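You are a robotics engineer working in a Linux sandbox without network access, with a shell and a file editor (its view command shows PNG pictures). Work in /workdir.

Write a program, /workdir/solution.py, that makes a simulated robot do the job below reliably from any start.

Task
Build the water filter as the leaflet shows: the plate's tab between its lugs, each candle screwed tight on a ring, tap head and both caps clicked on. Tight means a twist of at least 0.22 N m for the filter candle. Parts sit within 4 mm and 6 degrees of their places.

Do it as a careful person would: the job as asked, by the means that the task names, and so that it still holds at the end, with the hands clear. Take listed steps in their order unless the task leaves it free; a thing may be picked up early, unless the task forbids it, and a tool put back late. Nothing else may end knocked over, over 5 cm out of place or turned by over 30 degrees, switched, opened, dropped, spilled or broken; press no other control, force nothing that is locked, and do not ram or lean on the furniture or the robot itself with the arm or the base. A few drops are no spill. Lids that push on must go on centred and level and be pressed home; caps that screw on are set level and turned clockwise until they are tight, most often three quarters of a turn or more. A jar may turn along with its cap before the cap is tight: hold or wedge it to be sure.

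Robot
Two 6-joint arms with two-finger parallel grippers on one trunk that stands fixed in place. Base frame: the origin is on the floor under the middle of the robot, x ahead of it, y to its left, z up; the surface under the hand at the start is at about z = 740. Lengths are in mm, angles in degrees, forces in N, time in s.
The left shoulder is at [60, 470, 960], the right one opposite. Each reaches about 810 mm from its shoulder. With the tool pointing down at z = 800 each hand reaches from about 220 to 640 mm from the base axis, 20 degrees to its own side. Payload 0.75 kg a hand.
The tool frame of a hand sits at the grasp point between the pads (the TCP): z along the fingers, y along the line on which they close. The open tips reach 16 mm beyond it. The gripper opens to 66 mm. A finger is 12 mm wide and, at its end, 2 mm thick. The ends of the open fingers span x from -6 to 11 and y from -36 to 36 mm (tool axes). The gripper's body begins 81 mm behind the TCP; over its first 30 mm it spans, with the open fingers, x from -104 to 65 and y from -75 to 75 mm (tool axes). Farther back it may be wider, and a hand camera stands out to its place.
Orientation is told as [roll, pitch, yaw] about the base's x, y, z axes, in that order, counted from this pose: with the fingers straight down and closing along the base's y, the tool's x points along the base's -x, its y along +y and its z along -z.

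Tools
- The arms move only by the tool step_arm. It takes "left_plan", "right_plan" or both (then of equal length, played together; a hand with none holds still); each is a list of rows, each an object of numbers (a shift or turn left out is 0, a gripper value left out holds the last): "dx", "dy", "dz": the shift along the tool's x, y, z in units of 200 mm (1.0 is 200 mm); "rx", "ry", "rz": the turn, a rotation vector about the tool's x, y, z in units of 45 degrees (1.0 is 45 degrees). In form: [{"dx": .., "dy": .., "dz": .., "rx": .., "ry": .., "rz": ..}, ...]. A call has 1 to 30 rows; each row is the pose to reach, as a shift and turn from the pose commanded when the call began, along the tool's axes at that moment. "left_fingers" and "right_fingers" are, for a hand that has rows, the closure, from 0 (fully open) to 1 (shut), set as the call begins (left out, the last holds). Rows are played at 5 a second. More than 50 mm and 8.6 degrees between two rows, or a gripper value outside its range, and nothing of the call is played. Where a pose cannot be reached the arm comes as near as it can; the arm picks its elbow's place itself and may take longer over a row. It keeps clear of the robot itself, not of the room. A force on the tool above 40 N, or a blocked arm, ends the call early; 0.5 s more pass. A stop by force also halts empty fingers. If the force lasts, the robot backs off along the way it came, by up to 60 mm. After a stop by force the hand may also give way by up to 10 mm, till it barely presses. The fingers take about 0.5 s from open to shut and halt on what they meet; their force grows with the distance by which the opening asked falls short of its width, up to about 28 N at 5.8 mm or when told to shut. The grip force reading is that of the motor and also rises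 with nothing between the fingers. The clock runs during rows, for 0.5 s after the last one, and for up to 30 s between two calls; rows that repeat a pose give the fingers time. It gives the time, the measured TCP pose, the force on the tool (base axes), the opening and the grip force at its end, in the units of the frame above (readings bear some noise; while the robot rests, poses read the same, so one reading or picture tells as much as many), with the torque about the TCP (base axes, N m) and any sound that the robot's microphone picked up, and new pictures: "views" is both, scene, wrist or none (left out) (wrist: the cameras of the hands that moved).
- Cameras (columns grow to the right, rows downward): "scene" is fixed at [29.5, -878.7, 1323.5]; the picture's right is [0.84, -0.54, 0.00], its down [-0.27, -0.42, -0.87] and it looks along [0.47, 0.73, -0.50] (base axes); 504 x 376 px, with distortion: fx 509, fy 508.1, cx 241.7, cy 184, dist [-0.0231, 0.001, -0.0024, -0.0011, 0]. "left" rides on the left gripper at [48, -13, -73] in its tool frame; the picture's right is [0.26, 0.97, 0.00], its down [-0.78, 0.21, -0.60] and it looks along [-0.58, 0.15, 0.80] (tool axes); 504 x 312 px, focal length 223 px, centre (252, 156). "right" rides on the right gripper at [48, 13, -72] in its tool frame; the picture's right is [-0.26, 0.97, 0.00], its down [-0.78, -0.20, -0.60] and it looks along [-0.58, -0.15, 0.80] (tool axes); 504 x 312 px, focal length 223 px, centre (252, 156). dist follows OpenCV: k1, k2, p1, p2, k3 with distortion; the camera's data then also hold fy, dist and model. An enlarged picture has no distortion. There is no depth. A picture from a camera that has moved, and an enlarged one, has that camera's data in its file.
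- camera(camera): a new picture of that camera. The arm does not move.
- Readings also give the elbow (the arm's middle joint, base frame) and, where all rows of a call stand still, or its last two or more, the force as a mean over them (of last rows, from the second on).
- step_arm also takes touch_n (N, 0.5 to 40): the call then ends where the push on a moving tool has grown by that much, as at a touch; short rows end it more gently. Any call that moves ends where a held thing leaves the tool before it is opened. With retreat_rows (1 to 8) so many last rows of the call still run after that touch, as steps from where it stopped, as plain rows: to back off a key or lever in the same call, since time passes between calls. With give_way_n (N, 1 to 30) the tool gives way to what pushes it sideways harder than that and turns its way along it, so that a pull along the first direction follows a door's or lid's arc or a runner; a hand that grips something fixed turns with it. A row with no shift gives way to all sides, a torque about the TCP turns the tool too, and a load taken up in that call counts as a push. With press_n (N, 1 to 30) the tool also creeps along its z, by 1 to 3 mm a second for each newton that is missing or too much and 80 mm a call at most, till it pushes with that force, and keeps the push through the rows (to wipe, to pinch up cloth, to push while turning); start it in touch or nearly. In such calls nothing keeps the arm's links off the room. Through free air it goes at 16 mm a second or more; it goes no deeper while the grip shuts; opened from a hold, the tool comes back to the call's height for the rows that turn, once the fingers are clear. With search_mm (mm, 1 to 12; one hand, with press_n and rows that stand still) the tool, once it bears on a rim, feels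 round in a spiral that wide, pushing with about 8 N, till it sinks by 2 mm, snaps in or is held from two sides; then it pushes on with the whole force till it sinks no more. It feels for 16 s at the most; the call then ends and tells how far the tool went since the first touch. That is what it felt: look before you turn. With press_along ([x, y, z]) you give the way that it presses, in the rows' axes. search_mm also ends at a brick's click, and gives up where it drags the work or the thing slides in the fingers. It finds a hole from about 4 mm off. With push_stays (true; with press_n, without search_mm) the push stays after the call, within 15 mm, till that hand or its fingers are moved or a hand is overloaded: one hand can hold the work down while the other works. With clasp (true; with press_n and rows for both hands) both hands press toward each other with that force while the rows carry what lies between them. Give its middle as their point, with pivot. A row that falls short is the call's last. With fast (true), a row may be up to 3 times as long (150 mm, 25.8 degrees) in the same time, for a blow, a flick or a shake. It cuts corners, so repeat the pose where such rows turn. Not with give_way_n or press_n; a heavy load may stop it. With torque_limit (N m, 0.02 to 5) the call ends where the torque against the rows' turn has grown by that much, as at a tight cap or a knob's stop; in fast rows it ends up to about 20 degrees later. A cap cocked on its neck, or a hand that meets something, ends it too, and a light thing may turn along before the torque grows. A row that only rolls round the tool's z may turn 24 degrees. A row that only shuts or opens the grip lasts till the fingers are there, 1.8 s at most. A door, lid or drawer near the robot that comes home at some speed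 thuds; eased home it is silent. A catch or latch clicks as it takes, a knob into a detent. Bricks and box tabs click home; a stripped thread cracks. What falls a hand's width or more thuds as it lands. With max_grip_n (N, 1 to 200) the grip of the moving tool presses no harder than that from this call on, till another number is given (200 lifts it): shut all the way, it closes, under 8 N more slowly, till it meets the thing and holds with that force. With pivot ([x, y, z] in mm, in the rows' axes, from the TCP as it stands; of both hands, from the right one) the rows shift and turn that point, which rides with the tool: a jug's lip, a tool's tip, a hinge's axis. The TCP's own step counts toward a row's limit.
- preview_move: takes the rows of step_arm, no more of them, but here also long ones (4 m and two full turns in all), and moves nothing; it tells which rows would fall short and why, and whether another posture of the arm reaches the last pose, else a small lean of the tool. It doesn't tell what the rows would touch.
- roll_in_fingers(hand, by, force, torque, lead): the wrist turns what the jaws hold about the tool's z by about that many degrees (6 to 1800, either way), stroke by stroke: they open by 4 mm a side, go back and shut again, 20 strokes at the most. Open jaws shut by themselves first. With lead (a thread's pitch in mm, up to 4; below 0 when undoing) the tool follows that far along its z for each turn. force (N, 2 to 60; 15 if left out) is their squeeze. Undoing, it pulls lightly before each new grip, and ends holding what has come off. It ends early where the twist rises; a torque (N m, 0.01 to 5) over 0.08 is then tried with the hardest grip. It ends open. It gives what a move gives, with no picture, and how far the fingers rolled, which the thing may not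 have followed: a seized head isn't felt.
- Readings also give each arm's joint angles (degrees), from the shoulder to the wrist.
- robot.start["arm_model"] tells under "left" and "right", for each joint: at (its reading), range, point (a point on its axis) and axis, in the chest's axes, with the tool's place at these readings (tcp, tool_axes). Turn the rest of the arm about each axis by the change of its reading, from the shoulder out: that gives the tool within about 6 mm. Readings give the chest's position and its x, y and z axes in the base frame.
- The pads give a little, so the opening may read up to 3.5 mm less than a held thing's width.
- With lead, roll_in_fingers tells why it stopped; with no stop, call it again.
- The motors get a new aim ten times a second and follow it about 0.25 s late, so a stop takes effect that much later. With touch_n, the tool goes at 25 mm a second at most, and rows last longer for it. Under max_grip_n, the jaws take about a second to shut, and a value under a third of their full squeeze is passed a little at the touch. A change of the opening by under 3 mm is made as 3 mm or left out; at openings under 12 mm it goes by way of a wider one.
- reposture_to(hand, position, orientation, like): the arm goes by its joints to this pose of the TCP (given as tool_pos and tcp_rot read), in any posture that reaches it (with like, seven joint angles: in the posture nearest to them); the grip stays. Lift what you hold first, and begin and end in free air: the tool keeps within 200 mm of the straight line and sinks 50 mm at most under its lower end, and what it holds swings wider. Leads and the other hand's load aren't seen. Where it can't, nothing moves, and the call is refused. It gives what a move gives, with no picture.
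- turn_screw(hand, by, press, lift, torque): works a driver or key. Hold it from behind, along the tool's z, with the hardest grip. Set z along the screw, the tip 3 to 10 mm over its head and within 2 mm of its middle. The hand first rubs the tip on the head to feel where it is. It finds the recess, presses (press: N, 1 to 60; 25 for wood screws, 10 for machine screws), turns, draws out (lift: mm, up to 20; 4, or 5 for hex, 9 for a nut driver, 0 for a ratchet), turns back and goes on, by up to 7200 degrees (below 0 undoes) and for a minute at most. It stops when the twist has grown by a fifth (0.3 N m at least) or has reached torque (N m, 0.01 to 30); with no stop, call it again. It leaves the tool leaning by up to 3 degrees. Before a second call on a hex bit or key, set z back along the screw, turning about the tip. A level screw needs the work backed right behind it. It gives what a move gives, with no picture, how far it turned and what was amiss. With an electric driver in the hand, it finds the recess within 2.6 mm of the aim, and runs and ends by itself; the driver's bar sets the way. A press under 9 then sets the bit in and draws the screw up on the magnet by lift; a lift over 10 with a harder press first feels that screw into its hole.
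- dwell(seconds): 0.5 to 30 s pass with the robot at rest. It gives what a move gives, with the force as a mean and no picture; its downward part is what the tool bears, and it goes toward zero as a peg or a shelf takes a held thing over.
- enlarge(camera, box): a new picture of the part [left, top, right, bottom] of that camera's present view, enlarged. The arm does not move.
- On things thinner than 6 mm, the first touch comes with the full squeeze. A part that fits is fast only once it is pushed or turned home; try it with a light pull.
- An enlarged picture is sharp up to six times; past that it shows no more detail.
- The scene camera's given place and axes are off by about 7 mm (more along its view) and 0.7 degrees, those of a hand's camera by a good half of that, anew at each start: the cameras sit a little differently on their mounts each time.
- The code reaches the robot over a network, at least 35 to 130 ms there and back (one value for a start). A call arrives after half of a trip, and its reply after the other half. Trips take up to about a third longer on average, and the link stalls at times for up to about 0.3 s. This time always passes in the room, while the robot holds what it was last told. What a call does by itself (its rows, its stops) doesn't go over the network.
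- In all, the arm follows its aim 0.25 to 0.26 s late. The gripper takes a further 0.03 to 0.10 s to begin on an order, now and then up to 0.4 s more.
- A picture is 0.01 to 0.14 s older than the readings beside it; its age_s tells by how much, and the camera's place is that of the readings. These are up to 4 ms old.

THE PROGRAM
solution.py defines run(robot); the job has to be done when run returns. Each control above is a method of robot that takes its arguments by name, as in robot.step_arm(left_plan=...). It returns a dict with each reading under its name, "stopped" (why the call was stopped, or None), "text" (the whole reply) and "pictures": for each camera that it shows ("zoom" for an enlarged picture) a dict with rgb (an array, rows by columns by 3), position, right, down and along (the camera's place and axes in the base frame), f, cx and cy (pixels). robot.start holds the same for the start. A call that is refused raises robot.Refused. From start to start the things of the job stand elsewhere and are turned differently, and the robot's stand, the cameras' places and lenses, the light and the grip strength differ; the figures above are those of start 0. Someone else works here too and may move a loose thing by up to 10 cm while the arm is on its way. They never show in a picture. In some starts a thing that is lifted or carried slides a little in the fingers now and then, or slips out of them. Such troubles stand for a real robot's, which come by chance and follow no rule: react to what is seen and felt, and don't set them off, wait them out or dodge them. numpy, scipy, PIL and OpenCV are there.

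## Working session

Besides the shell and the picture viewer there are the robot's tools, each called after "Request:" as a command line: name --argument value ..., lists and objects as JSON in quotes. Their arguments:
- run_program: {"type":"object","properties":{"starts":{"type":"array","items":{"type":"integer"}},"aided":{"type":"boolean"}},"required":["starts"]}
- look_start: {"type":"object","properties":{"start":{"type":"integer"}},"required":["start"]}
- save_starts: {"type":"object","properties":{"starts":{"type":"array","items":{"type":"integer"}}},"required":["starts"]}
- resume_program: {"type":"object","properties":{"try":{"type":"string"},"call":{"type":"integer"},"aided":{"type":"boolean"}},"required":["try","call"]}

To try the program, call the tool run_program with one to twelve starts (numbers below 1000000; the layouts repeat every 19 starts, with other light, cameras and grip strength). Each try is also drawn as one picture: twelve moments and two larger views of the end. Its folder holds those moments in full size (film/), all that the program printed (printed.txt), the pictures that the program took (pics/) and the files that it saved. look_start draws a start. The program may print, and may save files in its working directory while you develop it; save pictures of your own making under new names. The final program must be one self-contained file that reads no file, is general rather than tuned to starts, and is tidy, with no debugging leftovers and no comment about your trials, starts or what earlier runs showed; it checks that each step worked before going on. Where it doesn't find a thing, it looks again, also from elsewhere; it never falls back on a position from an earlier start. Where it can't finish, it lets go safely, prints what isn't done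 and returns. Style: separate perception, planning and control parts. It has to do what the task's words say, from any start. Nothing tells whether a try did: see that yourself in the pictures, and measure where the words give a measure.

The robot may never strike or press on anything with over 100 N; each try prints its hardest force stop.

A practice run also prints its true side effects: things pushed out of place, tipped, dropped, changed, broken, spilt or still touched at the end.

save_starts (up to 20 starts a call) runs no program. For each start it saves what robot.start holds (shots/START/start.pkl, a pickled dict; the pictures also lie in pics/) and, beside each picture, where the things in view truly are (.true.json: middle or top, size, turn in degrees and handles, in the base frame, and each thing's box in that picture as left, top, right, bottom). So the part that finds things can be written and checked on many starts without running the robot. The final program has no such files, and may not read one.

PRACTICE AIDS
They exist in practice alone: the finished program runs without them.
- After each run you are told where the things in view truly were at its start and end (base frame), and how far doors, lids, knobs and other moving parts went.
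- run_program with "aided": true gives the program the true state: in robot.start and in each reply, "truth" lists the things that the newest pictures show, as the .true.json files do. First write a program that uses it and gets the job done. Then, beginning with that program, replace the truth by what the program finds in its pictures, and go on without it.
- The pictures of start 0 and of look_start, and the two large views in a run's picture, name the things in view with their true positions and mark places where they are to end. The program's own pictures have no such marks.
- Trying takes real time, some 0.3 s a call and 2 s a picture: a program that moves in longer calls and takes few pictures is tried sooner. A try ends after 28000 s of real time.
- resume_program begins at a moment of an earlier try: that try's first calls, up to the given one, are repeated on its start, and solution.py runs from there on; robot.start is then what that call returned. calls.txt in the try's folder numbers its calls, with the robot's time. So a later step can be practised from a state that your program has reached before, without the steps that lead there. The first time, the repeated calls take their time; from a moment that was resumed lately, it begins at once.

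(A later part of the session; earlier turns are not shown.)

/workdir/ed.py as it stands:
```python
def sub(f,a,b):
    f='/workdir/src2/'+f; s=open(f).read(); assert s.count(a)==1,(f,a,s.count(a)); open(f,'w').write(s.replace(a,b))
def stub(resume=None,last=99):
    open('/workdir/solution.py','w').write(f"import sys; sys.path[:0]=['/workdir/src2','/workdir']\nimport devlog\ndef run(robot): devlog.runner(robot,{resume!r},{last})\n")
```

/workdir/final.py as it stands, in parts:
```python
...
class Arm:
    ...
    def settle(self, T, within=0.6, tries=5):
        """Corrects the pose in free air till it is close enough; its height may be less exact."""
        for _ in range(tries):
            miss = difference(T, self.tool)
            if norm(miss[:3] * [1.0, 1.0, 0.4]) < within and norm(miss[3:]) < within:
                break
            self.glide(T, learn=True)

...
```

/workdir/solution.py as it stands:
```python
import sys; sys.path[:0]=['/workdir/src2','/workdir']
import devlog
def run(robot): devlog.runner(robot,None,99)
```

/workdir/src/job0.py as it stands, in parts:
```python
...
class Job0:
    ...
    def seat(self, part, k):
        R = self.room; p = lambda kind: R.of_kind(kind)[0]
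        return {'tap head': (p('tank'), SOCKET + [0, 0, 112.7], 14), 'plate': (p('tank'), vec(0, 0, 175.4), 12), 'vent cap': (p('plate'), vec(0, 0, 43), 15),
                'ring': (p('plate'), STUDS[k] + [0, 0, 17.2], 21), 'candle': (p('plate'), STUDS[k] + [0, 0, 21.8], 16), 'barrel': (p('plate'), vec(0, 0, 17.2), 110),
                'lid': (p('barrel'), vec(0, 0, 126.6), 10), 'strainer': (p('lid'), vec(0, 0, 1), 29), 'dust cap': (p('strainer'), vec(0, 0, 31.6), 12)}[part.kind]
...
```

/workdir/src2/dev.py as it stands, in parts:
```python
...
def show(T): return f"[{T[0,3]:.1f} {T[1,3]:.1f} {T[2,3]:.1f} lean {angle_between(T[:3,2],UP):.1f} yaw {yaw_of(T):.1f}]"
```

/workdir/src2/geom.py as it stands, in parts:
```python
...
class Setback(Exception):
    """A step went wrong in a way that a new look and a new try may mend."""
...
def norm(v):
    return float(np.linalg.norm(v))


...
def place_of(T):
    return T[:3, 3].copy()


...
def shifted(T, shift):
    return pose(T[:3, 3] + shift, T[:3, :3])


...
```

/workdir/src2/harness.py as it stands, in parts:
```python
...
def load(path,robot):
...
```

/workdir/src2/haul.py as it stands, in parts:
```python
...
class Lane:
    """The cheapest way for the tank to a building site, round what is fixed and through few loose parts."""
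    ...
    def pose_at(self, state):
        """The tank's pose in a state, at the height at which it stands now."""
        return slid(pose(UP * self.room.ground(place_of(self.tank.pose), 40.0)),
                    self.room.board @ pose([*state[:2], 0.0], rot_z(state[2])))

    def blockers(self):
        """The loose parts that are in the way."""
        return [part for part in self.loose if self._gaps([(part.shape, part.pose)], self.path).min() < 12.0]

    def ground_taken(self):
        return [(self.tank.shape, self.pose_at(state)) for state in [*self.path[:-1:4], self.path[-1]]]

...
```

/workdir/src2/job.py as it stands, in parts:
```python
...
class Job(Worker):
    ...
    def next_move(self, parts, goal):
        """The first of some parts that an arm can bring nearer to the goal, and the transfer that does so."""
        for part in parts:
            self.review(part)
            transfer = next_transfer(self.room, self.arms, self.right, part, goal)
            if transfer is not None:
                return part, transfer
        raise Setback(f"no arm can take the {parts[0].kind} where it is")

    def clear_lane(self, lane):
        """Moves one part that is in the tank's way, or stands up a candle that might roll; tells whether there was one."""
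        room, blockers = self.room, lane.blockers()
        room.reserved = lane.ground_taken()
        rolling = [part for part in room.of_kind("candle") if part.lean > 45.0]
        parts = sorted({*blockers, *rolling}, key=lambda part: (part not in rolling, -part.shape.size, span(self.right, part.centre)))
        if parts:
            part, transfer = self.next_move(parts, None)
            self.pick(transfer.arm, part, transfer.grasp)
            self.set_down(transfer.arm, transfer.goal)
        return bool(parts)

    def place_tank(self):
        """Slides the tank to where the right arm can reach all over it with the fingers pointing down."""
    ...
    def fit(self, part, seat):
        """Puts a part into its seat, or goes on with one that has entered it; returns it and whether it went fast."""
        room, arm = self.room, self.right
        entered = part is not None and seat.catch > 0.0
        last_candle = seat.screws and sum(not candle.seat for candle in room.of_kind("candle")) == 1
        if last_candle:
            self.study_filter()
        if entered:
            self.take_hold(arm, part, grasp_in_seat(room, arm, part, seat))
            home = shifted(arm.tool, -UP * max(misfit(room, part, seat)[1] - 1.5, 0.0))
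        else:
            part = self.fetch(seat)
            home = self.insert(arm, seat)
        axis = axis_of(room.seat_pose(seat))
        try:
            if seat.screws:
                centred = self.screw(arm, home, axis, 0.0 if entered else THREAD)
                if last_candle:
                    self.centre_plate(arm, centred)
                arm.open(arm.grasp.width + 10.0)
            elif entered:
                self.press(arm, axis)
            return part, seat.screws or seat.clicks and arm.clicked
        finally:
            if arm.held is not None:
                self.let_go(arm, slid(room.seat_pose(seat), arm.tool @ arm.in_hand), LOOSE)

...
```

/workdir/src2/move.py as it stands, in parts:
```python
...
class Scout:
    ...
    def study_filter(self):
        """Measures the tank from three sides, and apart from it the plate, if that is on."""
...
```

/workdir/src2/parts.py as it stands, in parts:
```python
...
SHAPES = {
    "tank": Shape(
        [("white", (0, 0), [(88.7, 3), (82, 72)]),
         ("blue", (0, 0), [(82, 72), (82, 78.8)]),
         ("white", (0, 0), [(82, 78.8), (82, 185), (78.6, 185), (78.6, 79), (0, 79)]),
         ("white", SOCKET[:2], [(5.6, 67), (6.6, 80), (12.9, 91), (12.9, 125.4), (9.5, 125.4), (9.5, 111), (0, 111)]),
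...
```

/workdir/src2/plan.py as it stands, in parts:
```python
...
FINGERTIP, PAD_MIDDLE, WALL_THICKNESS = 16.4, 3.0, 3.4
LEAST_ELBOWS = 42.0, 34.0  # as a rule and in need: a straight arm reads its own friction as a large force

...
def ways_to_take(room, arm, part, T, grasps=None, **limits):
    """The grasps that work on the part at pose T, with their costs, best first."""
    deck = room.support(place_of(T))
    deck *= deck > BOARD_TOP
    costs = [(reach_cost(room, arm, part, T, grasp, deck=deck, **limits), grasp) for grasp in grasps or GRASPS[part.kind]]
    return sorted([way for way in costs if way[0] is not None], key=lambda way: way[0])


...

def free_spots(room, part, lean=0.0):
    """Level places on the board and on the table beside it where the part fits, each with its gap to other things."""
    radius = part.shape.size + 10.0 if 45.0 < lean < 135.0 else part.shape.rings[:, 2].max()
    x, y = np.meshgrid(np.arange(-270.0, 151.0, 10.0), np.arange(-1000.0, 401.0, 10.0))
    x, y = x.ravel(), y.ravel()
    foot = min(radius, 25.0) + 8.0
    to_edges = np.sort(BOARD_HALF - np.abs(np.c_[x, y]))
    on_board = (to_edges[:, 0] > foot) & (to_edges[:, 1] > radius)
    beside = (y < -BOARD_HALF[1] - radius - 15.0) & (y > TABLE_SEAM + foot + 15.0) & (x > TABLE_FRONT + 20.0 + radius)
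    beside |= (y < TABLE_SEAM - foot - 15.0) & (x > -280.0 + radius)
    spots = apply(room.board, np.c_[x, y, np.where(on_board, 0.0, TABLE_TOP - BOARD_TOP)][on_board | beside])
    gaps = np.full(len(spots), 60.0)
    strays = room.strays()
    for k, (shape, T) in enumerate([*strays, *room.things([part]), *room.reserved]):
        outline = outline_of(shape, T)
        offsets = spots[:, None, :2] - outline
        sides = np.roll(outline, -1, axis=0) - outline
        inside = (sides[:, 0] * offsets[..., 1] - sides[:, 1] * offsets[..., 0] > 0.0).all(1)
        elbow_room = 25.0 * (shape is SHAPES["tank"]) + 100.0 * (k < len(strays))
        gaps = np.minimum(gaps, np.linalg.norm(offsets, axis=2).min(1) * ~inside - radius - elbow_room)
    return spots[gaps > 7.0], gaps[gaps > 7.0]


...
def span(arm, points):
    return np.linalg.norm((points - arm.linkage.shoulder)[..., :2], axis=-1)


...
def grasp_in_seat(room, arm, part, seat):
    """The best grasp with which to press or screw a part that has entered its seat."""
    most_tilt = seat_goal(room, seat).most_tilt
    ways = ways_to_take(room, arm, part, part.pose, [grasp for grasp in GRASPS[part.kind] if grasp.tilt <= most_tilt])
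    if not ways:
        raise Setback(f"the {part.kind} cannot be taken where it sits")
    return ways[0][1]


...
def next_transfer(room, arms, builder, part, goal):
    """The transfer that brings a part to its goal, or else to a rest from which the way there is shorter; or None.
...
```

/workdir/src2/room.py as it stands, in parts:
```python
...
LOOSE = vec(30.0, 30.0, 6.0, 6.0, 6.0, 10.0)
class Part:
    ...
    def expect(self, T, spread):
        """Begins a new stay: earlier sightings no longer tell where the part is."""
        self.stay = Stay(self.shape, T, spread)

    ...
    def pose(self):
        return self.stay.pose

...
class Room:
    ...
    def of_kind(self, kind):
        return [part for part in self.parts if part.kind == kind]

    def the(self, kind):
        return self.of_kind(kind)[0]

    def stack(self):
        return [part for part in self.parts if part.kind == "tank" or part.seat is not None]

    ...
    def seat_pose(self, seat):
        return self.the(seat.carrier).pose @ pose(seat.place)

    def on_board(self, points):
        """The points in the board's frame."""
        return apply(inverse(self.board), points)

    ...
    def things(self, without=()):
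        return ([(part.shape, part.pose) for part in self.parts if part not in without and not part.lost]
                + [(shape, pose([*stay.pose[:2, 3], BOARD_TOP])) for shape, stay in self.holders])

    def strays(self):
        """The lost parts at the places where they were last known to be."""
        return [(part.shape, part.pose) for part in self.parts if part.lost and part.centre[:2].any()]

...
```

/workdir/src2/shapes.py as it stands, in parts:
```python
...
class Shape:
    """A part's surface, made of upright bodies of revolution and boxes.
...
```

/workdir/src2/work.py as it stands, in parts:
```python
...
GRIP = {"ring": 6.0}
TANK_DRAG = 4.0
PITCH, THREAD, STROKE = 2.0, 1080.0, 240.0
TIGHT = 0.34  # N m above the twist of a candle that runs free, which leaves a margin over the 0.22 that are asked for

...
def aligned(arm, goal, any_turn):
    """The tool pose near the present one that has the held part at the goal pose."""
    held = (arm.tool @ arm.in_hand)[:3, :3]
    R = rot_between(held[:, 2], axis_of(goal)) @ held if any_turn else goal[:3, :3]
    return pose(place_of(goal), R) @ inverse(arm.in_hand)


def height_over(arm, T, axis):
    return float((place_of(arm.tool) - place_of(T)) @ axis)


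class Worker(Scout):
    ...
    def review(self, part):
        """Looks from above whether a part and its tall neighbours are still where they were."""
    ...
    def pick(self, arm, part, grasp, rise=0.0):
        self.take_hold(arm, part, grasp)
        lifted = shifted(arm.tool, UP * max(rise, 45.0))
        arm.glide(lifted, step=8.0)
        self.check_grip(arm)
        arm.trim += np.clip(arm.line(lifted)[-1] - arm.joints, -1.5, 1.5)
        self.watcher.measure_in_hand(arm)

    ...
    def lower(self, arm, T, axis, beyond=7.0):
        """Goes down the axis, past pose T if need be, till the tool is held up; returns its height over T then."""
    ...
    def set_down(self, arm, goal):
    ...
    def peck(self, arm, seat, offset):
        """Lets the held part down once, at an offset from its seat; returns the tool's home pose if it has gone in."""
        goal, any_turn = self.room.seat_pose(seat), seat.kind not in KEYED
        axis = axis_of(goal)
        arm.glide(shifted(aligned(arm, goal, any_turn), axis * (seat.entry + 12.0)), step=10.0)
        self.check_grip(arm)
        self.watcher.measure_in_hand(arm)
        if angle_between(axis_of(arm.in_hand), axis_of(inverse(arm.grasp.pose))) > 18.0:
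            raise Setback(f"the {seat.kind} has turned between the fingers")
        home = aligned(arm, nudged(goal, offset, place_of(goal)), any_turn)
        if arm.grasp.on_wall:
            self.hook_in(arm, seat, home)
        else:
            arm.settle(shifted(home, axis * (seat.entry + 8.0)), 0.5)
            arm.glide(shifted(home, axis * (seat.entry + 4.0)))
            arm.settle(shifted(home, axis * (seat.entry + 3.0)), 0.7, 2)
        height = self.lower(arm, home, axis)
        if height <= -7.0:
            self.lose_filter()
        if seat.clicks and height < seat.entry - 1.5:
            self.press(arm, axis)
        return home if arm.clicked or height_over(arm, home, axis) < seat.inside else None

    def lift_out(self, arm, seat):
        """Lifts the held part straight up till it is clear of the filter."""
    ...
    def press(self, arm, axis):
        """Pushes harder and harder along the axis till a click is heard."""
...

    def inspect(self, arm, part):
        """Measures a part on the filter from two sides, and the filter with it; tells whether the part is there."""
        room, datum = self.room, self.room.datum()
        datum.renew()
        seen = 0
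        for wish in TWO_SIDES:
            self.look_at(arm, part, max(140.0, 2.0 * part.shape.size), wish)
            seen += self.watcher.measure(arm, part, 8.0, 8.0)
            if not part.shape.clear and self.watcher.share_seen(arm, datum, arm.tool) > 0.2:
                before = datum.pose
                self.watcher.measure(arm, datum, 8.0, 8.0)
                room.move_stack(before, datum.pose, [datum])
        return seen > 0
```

```bash
cd /workdir; cat > /tmp/t3.py <<'E'
import sys; sys.path[:0]=['/workdir/src2','/workdir']
from job import *
from dev import *
import harness,time
job=harness.load('/workdir/runs/057_start62/fail_424.pkl',None)
room=job.room; arm=job.right
print(show(room.board))
for p in room.parts: print(p.kind,show(p.pose),np.round(room.on_board(p.centre)),p.seat is not None)
v=room.the('vent cap')
for other in room.parts:
    if other is v or other.seat: continue
    if norm(other.centre-v.centre)>250: continue
    other.lost=True; keep=other.stay.pose; other.stay.pose=pose(UP*752)
    w=ways_to_take(room,arm,v,v.pose); print(other.kind,len(w),w and w[0][0])
    other.lost=False; other.stay.pose=keep
E
python3 /tmp/t3.py; sed -n 72,199p runs/057_start62/log.txt | grep -v "^  m\|heave\| g z" | cut -c1-150 | head -60
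```

```text
[481.9 -24.2 752.0 lean 0.0 yaw 0.2]
tank [400.8 -643.9 739.9 lean 0.1 yaw 78.5] [ -84. -619.   85.] False
plate [402.9 -644.5 915.5 lean 0.0 yaw 78.7] [ -82. -620.  192.] True
lid [437.7 386.0 752.3 lean 0.0 yaw 0.1] [-42. 410.  15.] False
barrel [318.0 -837.1 740.0 lean 0.0 yaw -120.4] [-167. -812.   56.] False
candle [414.9 -391.9 752.4 lean 0.0 yaw -0.1] [ -69. -367.   52.] False
candle [353.4 -254.7 752.0 lean 0.0 yaw 30.1] [-130. -230.   52.] False
candle [353.3 -123.9 752.0 lean 0.0 yaw 45.6] [-129.  -99.   52.] False
ring [429.3 -206.6 759.1 lean 0.0 yaw 0.2] [ -53. -182.    9.] False
ring [428.6 -136.4 758.9 lean 0.0 yaw 0.0] [ -54. -112.    9.] False
ring [429.7 -276.6 759.0 lean 0.0 yaw -0.1] [ -53. -252.    9.] False
dust cap [366.6 163.5 752.2 lean 0.1 yaw 0.3] [-114.  188.    8.] False
tap head [426.7 -518.6 852.8 lean 0.2 yaw -148.0] [ -57. -494.  115.] True
strainer [606.0 337.6 751.5 lean 0.2 yaw -0.2] [126. 361.  20.] False
vent cap [358.8 -171.7 751.9 lean 0.0 yaw 0.9] [-124. -147.    9.] False
candle 0 []
candle 86 3.3040372978556034
candle 209 1.49662413153968
ring 1 26.06809587527836
ring 0 []
ring 0 []
== step 3 placing the tank call 137 t 58.0
   tank       [-4.7 -1.1  0. ] lean 0.0 true 0.0 yaw err -0.1
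   plate      [-6.6  1.5  0.1] lean 0.1 true 0.0 yaw err 0.2
   ring       [-6.4  3.  -1. ] lean 0.0 true 0.0 
   ring       [-6.8  2.7 -0.9] lean 0.0 true 0.0 
   ring       [-6.5  2.7 -1. ] lean 0.0 true 0.0 
   barrel     [-7.   2.2  0.3] lean 0.0 true 0.0 
   lid        [-7.9  1.7  0.2] lean 0.0 true 0.0 
   strainer   [-6.3  1.6 -0.5] lean 0.2 true 0.0 
   candle     [-6.2  2.4  0.2] lean 0.0 true 0.0 
   candle     [-6.4  1.9  0.2] lean 0.1 true 0.0 
   candle     [-6.4  2.3  0.4] lean 0.1 true 0.0 
   dust cap   [-7.4  2.3  0.2] lean 0.0 true 0.0 
   tap head   [-6.3  2.1 -0.2] lean 0.0 true 0.0 
   vent cap   [-6.2  2.4 -0.1] lean 0.1 true 0.0 
   board [481.9 -24.2 752.0 lean 0.0 yaw 0.2] [490.0 -24.0 752.0 lean 0.0 yaw 0.0]
 > review ('barrel', '[564.0 -235.8 752.3 lean 0.0 yaw -5.6]')
 < next_transfer ('right', '0.7', ('wall', -1, 0), False) 4s
 > take_hold ('right', 'barrel', ('wall', -1, 0), '[563.7 -236.0 752.1 lean 0.0 yaw -8.1]', 'call', 140)
 < take_hold ('open', 1.9) 1s
 > set_down ('right', '[315.5 -835.0 740.0 lean 0.0 yaw 0.0]')
 < lower 1.2 0s
 > review ('candle', '[509.9 -391.1 752.2 lean 0.1 yaw -0.2]')
 < next_transfer ('right', '0.2', ('top', 62.0, 0), False) 3s
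 > take_hold ('right', 'candle', ('top', 62.0, 0), '[509.8 -390.8 752.3 lean 0.0 yaw -0.2]', 'call', 165)
 < take_hold ('open', 46.7) 0s
 > set_down ('right', '[352.9 -254.8 752.0 lean 0.0 yaw 0.0]')
 < lower 0.9 0s
 > review ('candle', '[605.0 -390.5 752.1 lean 0.0 yaw -0.0]')
 < next_transfer ('right', '3.7', ('top', 62.0, 0), False) 4s
 > take_hold ('right', 'candle', ('top', 62.0, 0), '[604.7 -390.6 752.2 lean 0.0 yaw -0.0]', 'call', 190)
 < take_hold ('open', 46.7) 1s
 > set_down ('right', '[352.4 -124.8 752.0 lean 0.0 yaw 0.0]')
 < lower 4.2 0s
 < next_drag ('right', ('wall', -1, -30), 37, '[563.5 -393.9 752.0 lean 0.0 yaw 105.3]') 1s
 > take_hold ('right', 'tank', ('wall', -1, -30), '[554.2 -24.1 752.0 lean 0.0 yaw 179.9]', 'call', 210)
 < take_hold ('open', 4.6) 1s
 < lower 2.2 0s
 > review ('tank', '[566.2 -392.5 752.0 lean 0.0 yaw 107.6]')
 < next_drag ('right', ('wall', 1, 0), 25, '[404.6 -634.6 752.0 lean 0.0 yaw 75.2]') 3s
 > take_hold ('right', 'tank', ('wall', 1, 0), '[560.6 -394.2 752.1 lean 0.0 yaw 101.2]', 'call', 260)
 < take_hold ('open', 1.5) 1s
 < lower 0.5 0s
 > review ('tank', '[396.3 -648.5 740.0 lean 0.0 yaw 73.9]')
== step 4 fitting the tap head call 309 t 112.0
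```

View /workdir/runs/057_start62/film.png

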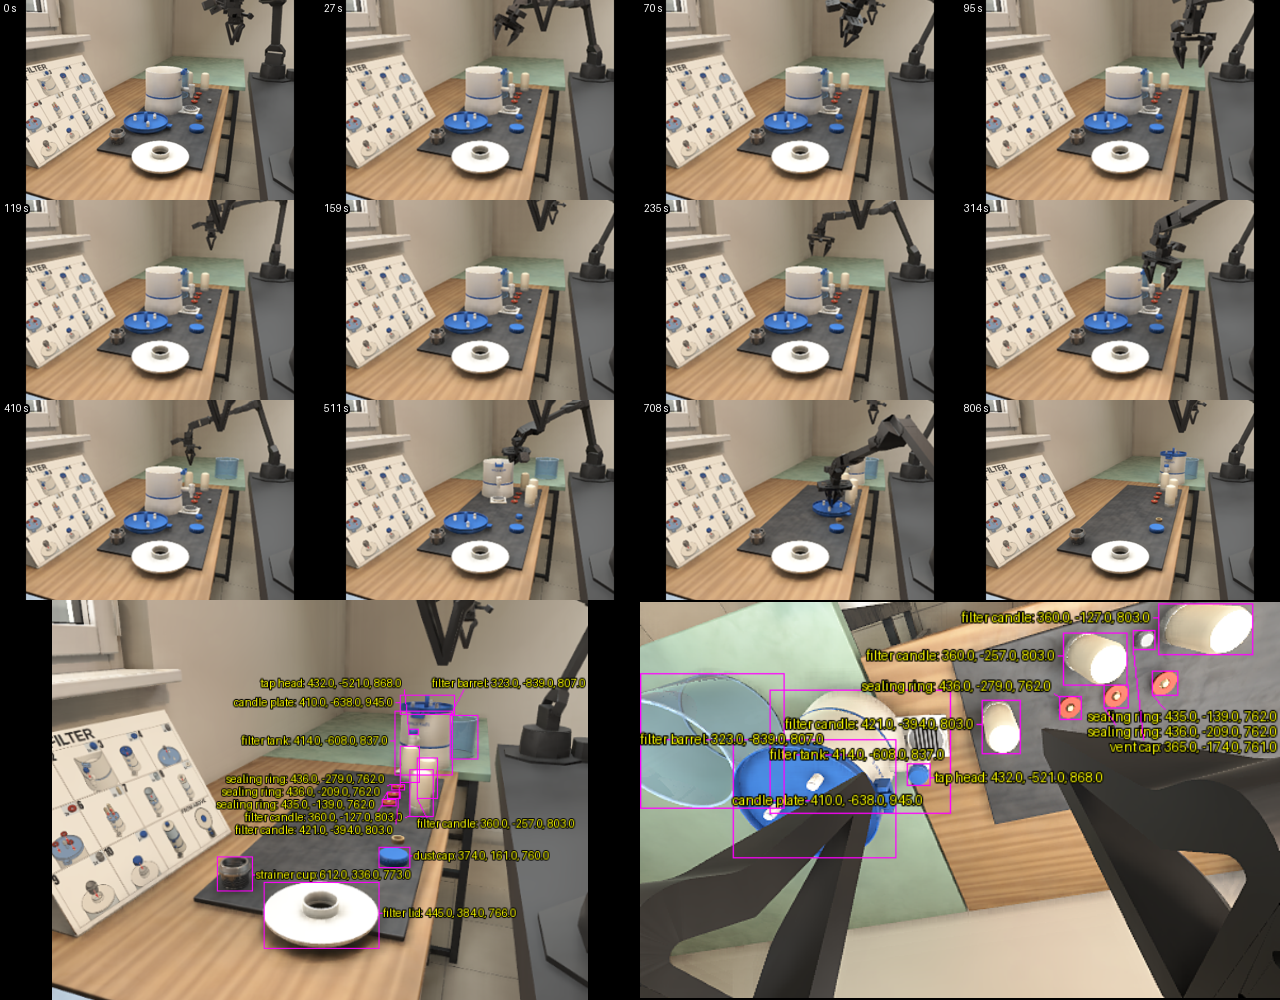

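```bash
cd /workdir; cat > /tmp/e1.py <<'E'
from ed import *
sub('plan.py','''    strays = room.strays()
    for k, (shape, T) in enumerate([*strays, *room.things([part]), *room.reserved]):
''','''    strays, low = room.strays(), [other.shape for other in room.parts if not other.seat and not is_tall(other.shape)]
    for k, (shape, T) in enumerate([*strays, *room.things([part]), *room.reserved]):
''')
sub('plan.py','''        elbow_room = 25.0 * (shape is SHAPES["tank"]) + 100.0 * (k < len(strays))
''','''        elbow_room = 25.0 * (shape is SHAPES["tank"] or is_tall(part.shape) and shape in low) + 100.0 * (k < len(strays))
''')
sub('plan.py','''def free_spots(room''','''def is_tall(shape):
    return shape.hull[:, 2].max() > 80.0


def crowding(room, part):
    """The loose parts that stand near enough to a part to keep a hand from it, the tall and the near ones first."""
    def gap(other):
        return norm((other.centre - part.centre)[:2]) - other.shape.rings[:, 2].max() - 50.0 * is_tall(other.shape)

    return sorted((other for other in room.parts if other is not part and other not in room.stack() and gap(other) < 50.0), key=gap)


def free_spots(room''')
sub('plan.py','''LEAST_ELBOWS = 42.0''','''HAND_ROOM = Shape([("", (0, 0), [(0, 0), (110, 0), (110, 1), (0, 1)])])
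LEAST_ELBOWS = 42.0''')
sub('job.py','''                return part, transfer
        raise Setback(f"no arm can take the {parts[0].kind} where it is")
''','''                return part, transfer
        self.make_room(parts[0])
        raise Setback(f"no arm could take the {parts[0].kind} where it was")

    def make_room(self, part):
        """Moves one of a part's neighbours away from it."""
        room = self.room
        for other in crowding(room, part):
            room.reserved = [*room.reserved, (HAND_ROOM, pose(part.centre))]
            self.review(other)
            transfer = next_transfer(room, self.arms, self.right, other, None)
            room.reserved.pop()
            if transfer is not None:
                self.pick(transfer.arm, other, transfer.grasp)
                return self.set_down(transfer.arm, transfer.goal)
''')
E
PYTHONPATH=/workdir python3 /tmp/e1.py; cat > /tmp/t4.py <<'E'
import sys; sys.path[:0]=['/workdir/src2','/workdir']
from job import *
from dev import *
import harness,time,glob
for d in sys.argv[1:]:
    job=harness.load(glob.glob(f'/workdir/runs/{d}/ck03_*.pkl')[0],None)
    room=job.room; arm=job.right; print(d)
    for k in range(9):
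        lane=Lane(room,arm,job.arms); blockers=lane.blockers(); room.reserved=lane.ground_taken()
        rolling = [part for part in room.of_kind("candle") if part.lean > 45.0]
        parts = sorted({*blockers, *rolling}, key=lambda part: (part not in rolling, -part.shape.size, span(arm, part.centre)))
        if not parts: break
        for p in parts:
            t=next_transfer(room,job.arms,arm,p,None)
            if t: break
        if not t: print('  none'); break
        print('  ',p.kind,t.arm.side,np.round(room.on_board(p.centre)[:2]),'->',np.round(room.on_board(place_of(t.result))[:2]),round(t.cost)); p.expect(t.result,LOOSE)
    tank=room.the('tank'); tank.expect(lane.pose_at(lane.path[-1]),LOOSE); room.reserved=()
    print('   best grasp', {p.kind+str(i):(lambda w: round(w[0][0]) if w else None)(ways_to_take(room,arm,p,p.pose)) for i,p in enumerate(room.parts) if p.kind in('ring','vent cap','candle')})
E
time python3 /tmp/t4.py 057_start62 057_start60 057_start61
```

```text
057_start62
   barrel right [  81. -212.] -> [-170. -810.] 1
   candle right [  26. -367.] -> [-130. -230.] 0
   candle right [ 121. -367.] -> [-230. -660.] 4
   best grasp {'candle4': 0, 'candle5': 0, 'candle6': 6, 'ring7': 1, 'ring8': 0, 'ring9': 2, 'vent cap13': 2}
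057_start60
   candle right [ -56. -390.] -> [-170. -780.] 18
   barrel right [ 141. -239.] -> [ -40. -880.] 2
   candle right [  24. -368.] -> [-250. -860.] 0
   candle right [ 119. -368.] -> [-230. -970.] 0
   best grasp {'candle4': 0, 'candle5': 0, 'candle6': 0, 'ring7': 0, 'ring8': 1, 'ring9': 0, 'vent cap13': 0}
057_start61
   candle right [  33. -348.] -> [-165. -805.] 17
   candle right [-210. -830.] -> [-250. -730.] 15
   barrel right [  71. -203.] -> [-170. -830.] 2
   candle right [ 123. -369.] -> [-130. -230.] 8
   best grasp {'candle4': 0, 'candle5': 0, 'candle6': 0, 'ring7': 1, 'ring8': 1, 'ring9': 0, 'vent cap13': 2}
real	1m23.047s
user	1m23.238s
sys	0m1.202s
```

```bash
cd /workdir; cat > /tmp/e2.py <<'E'
from ed import *
sub('job.py','''            room.reserved = [*room.reserved, (HAND_ROOM, pose(part.centre))]
            self.review(other)
''','''            self.review(other)
            room.reserved = [*room.reserved, (HAND_ROOM, pose(part.centre))]
''')
stub(('057','fail_424'),8)
E
PYTHONPATH=/workdir python3 /tmp/e2.py; grep -n "def make_room" -A 14 src2/job.py; cat solution.py
```

```text
48:    def make_room(self, part):
49-        """Moves one of a part's neighbours away from it."""
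50-        room = self.room
51-        for other in crowding(room, part):
52-            self.review(other)
53-            room.reserved = [*room.reserved, (HAND_ROOM, pose(part.centre))]
54-            transfer = next_transfer(room, self.arms, self.right, other, None)
55-            room.reserved.pop()
56-            if transfer is not None:
57-                self.pick(transfer.arm, other, transfer.grasp)
58-                return self.set_down(transfer.arm, transfer.goal)
59-
60-    def clear_lane(self, lane):
61-        """Moves one part that is in the tank's way, or stands up a candle that might roll; tells whether there was one."""
62-        room, blockers = self.room, lane.blockers()
import sys; sys.path[:0]=['/workdir/src2','/workdir']
import devlog
def run(robot): devlog.runner(robot,('057', 'fail_424'),8)
```

Request:
resume_program --try "057_start62" --call 424 --aided true

```text
start 62: the program ran to its end; ended at 938 s after 117 calls; force stops 0; side effects: none; picture: runs/058_start62/film.png
truly, at the start (base frame, mm): filter tank middle [521.0, -23.0, 848.0], turned -90.0 degrees; candle plate middle [560.0, 182.0, 780.0], turned -90.0 degrees; sealing ring middle [435.0, -139.0, 762.0], turned -90.0 degrees; sealing ring middle [436.0, -209.0, 762.0], turned -90.0 degrees; sealing ring middle [436.0, -279.0, 762.0], turned -90.0 degrees; filter barrel middle [571.0, -238.0, 819.0], turned -90.0 degrees; filter lid middle [445.0, 384.0, 766.0], turned 12.0 degrees; strainer cup middle [612.0, 336.0, 773.0], turned 158.0 degrees; filter candle middle [611.0, -393.0, 803.0], turned -90.0 degrees; filter candle middle [516.0, -393.0, 803.0], turned -90.0 degrees; filter candle middle [421.0, -394.0, 803.0], turned -90.0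 degrees; dust cap middle [374.0, 161.0, 760.0], turned -90.0 degrees; tap head middle [379.0, 71.0, 766.0], turned -90.0 degrees; vent cap middle [365.0, -174.0, 761.0], turned -90.0 degrees; black work board middle [490.0, -24.0, 754.0], turned -90.0 degrees
truly, at the end (base frame, mm): filter tank middle [414.0, -608.0, 837.0], turned 168.0 degrees; candle plate middle [410.0, -636.0, 945.0], turned 168.0 degrees; sealing ring middle [435.0, -139.0, 762.0], turned -90.0 degrees; sealing ring middle [436.0, -209.0, 762.0], turned -90.0 degrees; sealing ring middle [373.0, -615.0, 935.0], turned 109.0 degrees; filter barrel middle [323.0, -839.0, 807.0], turned 160.0 degrees; filter lid middle [445.0, 384.0, 766.0], turned 12.0 degrees; strainer cup middle [612.0, 336.0, 773.0], turned 158.0 degrees; filter candle middle [532.0, -397.0, 803.0], turned -86.0 degrees; filter candle middle [360.0, -257.0, 803.0], turned -59.0 degrees; filter candle middle [421.0, -394.0, 803.0], turned -90.0 degrees; dust cap middle [374.0, 161.0, 760.0], turned -90.0 degrees; tap head middle [432.0, -521.0, 868.0], turned 123.0 degrees; vent cap middle [408.0, -645.0, 971.0], turned -43.0 degrees
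While fitting the vent cap: resumed1.
While fitting the vent cap: no arm could take the vent cap where it was.
```

```bash
cd /workdir; cat > /tmp/e3.py <<'E'
from ed import *
sub('work.py','''    def inspect(self, arm, part):''','''    def centre_on_tank(self, arm, seat):
        """Slides the held part within the play of its seat towards the tank's axis, so that the plays do not add up."""
        goal = self.room.seat_pose(seat)
        inward = (place_of(self.room.the("tank").pose) - place_of(goal)) * [1.0, 1.0, 0.0]
        home = aligned(arm, shifted(goal, inward * PLAY / max(norm(inward), PLAY)), True)
        arm.settle(shifted(home, UP * (height_over(arm, home, UP) + 2.0)), 0.6, 2)
        self.lower(arm, home, UP)

    def inspect(self, arm, part):''')
sub('work.py','''TANK_DRAG = 4.0
''','''TANK_DRAG = 4.0
PLAY = 1.5  # mm by which the barrel and the lid can slide freely in their seats
''')
sub('job.py','''        if last_candle:
            self.study_filter()
''','''        if last_candle or seat.kind == "barrel":
            self.study_filter()
''')
sub('job.py','''                self.press(arm, axis)
            return part''','''                self.press(arm, axis)
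            elif seat.kind in ("barrel", "lid"):
                self.centre_on_tank(arm, seat)
            return part''')
stub(('057',13),99)
E
PYTHONPATH=/workdir python3 /tmp/e3.py; ls runs/057_start69/ck13* runs/057_start61/ck13*
```

```text
runs/057_start61/ck13_886.pkl
runs/057_start69/ck13_934.pkl
```

Request:
resume_program --try "057_start69" --call 934 --aided true

```text
start 69: the program ran to its end; ended at 2102 s after 279 calls; force stops 0; side effects: none; picture: runs/059_start69/film.png
truly, at the start (base frame, mm): filter tank middle [536.0, -10.0, 848.0], turned -88.0 degrees; candle plate middle [570.0, 196.0, 780.0], turned -88.0 degrees; sealing ring middle [453.0, -127.0, 762.0], turned -88.0 degrees; sealing ring middle [455.0, -197.0, 762.0], turned -88.0 degrees; sealing ring middle [456.0, -267.0, 762.0], turned -88.0 degrees; filter barrel middle [574.0, -249.0, 819.0], turned 1.0 degrees; filter lid middle [401.0, 404.0, 766.0], turned 177.0 degrees; strainer cup middle [631.0, 361.0, 773.0], turned -143.0 degrees; filter candle middle [635.0, -377.0, 803.0], turned -88.0 degrees; filter candle middle [537.0, -397.0, 776.0], turned 149.0 degrees; filter candle middle [459.0, -382.0, 776.0], turned 85.0 degrees; dust cap middle [384.0, 171.0, 760.0], turned -88.0 degrees; tap head middle [392.0, 81.0, 766.0], turned -88.0 degrees; vent cap middle [397.0, -146.0, 761.0], turned 18.0 degrees; black work board middle [504.0, -10.0, 754.0], turned -88.0 degrees
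truly, at the end (base frame, mm): filter tank middle [388.0, -577.0, 836.0], turned 174.0 degrees; candle plate middle [385.0, -608.0, 944.0], turned 175.0 degrees; filter barrel middle [384.0, -617.0, 1000.0], turned -112.0 degrees; filter lid middle [383.0, -615.0, 1074.0], turned 117.0 degrees; strainer cup middle [384.0, -617.0, 1082.0], turned 79.0 degrees; filter candle middle [426.0, -598.0, 989.0], turned -162.0 degrees; filter candle middle [380.0, -663.0, 989.0], turned -34.0 degrees; filter candle middle [346.0, -590.0, 989.0], turned -121.0 degrees; dust cap middle [384.0, -617.0, 1101.0], turned 165.0 degrees; tap head middle [397.0, -488.0, 868.0], turned 130.0 degrees
END 17
```

Request:
resume_program --try "057_start61" --call 886 --aided true

```text
start 61: the program ran to its end; ended at 1909 s after 262 calls; force stops 0; side effects: none; picture: runs/060_start61/film.png
truly, at the start (base frame, mm): filter tank middle [568.0, -44.0, 848.0], turned -89.0 degrees; candle plate middle [605.0, 162.0, 780.0], turned -89.0 degrees; sealing ring middle [482.0, -160.0, 762.0], turned -89.0 degrees; sealing ring middle [483.0, -230.0, 762.0], turned -89.0 degrees; sealing ring middle [484.0, -300.0, 762.0], turned -89.0 degrees; filter barrel middle [606.0, -247.0, 819.0], turned 88.0 degrees; filter lid middle [484.0, 356.0, 766.0], turned -91.0 degrees; strainer cup middle [651.0, 355.0, 773.0], turned -50.0 degrees; filter candle middle [660.0, -413.0, 803.0], turned -89.0 degrees; filter candle middle [570.0, -392.0, 776.0], turned -162.0 degrees; filter candle middle [470.0, -415.0, 803.0], turned -89.0 degrees; dust cap middle [438.0, 158.0, 760.0], turned -72.0 degrees; tap head middle [425.0, 50.0, 766.0], turned -89.0 degrees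; vent cap middle [413.0, -195.0, 761.0], turned -89.0 degrees; black work board middle [536.0, -44.0, 754.0], turned -89.0 degrees
truly, at the end (base frame, mm): filter tank middle [439.0, -617.0, 836.0], turned 136.0 degrees; candle plate middle [420.0, -638.0, 944.0], turned 137.0 degrees; filter barrel middle [413.0, -645.0, 1000.0], turned 45.0 degrees; filter lid middle [412.0, -645.0, 1074.0], turned 57.0 degrees; strainer cup middle [413.0, -645.0, 1082.0], turned 174.0 degrees; filter candle middle [401.0, -600.0, 989.0], turned -170.0 degrees; filter candle middle [383.0, -678.0, 989.0], turned -40.0 degrees; dust cap middle [413.0, -645.0, 1101.0], turned 166.0 degrees; tap head middle [501.0, -552.0, 868.0], turned 78.0 degrees
END 17
```

```bash
cd /workdir; grep "OFFS\|SEATED\|While\|lower" runs/059_*/log.txt runs/060_*/log.txt | cut -c1-220
```

```text
runs/059_start69/log.txt:OFFS plat(-3.1 -0.5 y1) cand(-2.0 -0.1) cand(-3.5 -1.1) cand(-3.4 0.5) | believed plate (-1.8 -1.2 y-0.6)
runs/059_start69/log.txt: < lower 8.0 0s
runs/059_start69/log.txt: < lower 1.1 0s
runs/059_start69/log.txt: < lower 1.1 0s
runs/059_start69/log.txt: < sits_well ('SEATED', 'barrel', True, False, '[-0.0 0.4 0.8 lean 0.1 yaw 169.1]') 0s
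runs/059_start69/log.txt: < lower -0.2 0s
runs/059_start69/log.txt: < lower -0.9 0s
runs/059_start69/log.txt: < lower -0.9 0s
runs/059_start69/log.txt: < sits_well ('SEATED', 'lid', True, False, '[-0.9 -0.5 -0.5 lean 0.0 yaw 45.6]') 0s
runs/059_start69/log.txt: < lower -0.7 0s
runs/059_start69/log.txt: < lower -1.2 0s
runs/059_start69/log.txt: < sits_well ('SEATED', 'strainer', True, False, '[1.5 -0.5 -1.1 lean 0.7 yaw -75.0]') 0s
runs/059_start69/log.txt: < lower 0.5 0s
runs/059_start69/log.txt: < lower 2.0 0s
runs/059_start69/log.txt: < sits_well ('SEATED', 'dust cap', True, True, '[-0.0 0.1 1.9 lean 0.7 yaw 29.1]') 0s
runs/059_start69/log.txt:OFFS plat(-2.1 -0.4 y1) barr(-2.3 -0.2) lid(-0.4 1.0) stra(-2.3 -0.2) cand(-2.0 -0.1) cand(-2.5 -1.0) cand(-2.4 0.6) | believed plate (-2.2 -0.6 y0.5)
runs/060_start61/log.txt:OFFS plat(0.7 -1.1 y1) cand(0.7 -0.7) cand(1.1 -2.1) cand(2.2 -0.3) | believed plate (-1.6 -0.5 y-1.2)
runs/060_start61/log.txt: < lower 0.2 0s
runs/060_start61/log.txt: < lower 0.2 0s
runs/060_start61/log.txt: < sits_well ('SEATED', 'barrel', True, False, '[-1.4 0.0 0.7 lean 0.2 yaw -93.4]') 0s
runs/060_start61/log.txt: < lower 0.2 0s
runs/060_start61/log.txt: < lower -0.9 0s
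runs/060_start61/log.txt: < lower -0.5 0s
runs/060_start61/log.txt: < sits_well ('SEATED', 'lid', True, False, '[-0.7 -0.2 -0.6 lean 0.1 yaw 135.1]') 0s
runs/060_start61/log.txt: < lower -0.3 0s
runs/060_start61/log.txt: < lower -1.3 0s
runs/060_start61/log.txt: < sits_well ('SEATED', 'strainer', True, False, '[-0.3 -0.7 -1.2 lean 0.6 yaw 135.7]') 0s
runs/060_start61/log.txt: < lower 0.5 0s
runs/060_start61/log.txt: < lower 1.0 0s
runs/060_start61/log.txt: < sits_well ('SEATED', 'dust cap', True, True, '[-0.1 0.2 1.9 lean 0.6 yaw 14.8]') 0s
runs/060_start61/log.txt:OFFS plat(0.7 -1.1 y1) barr(-0.3 -0.7) lid(-1.0 -0.0) stra(-0.3 -0.7) cand(0.7 -0.7) cand(1.1 -2.1) | believed plate (2.2 -1.1 y0.5)
```

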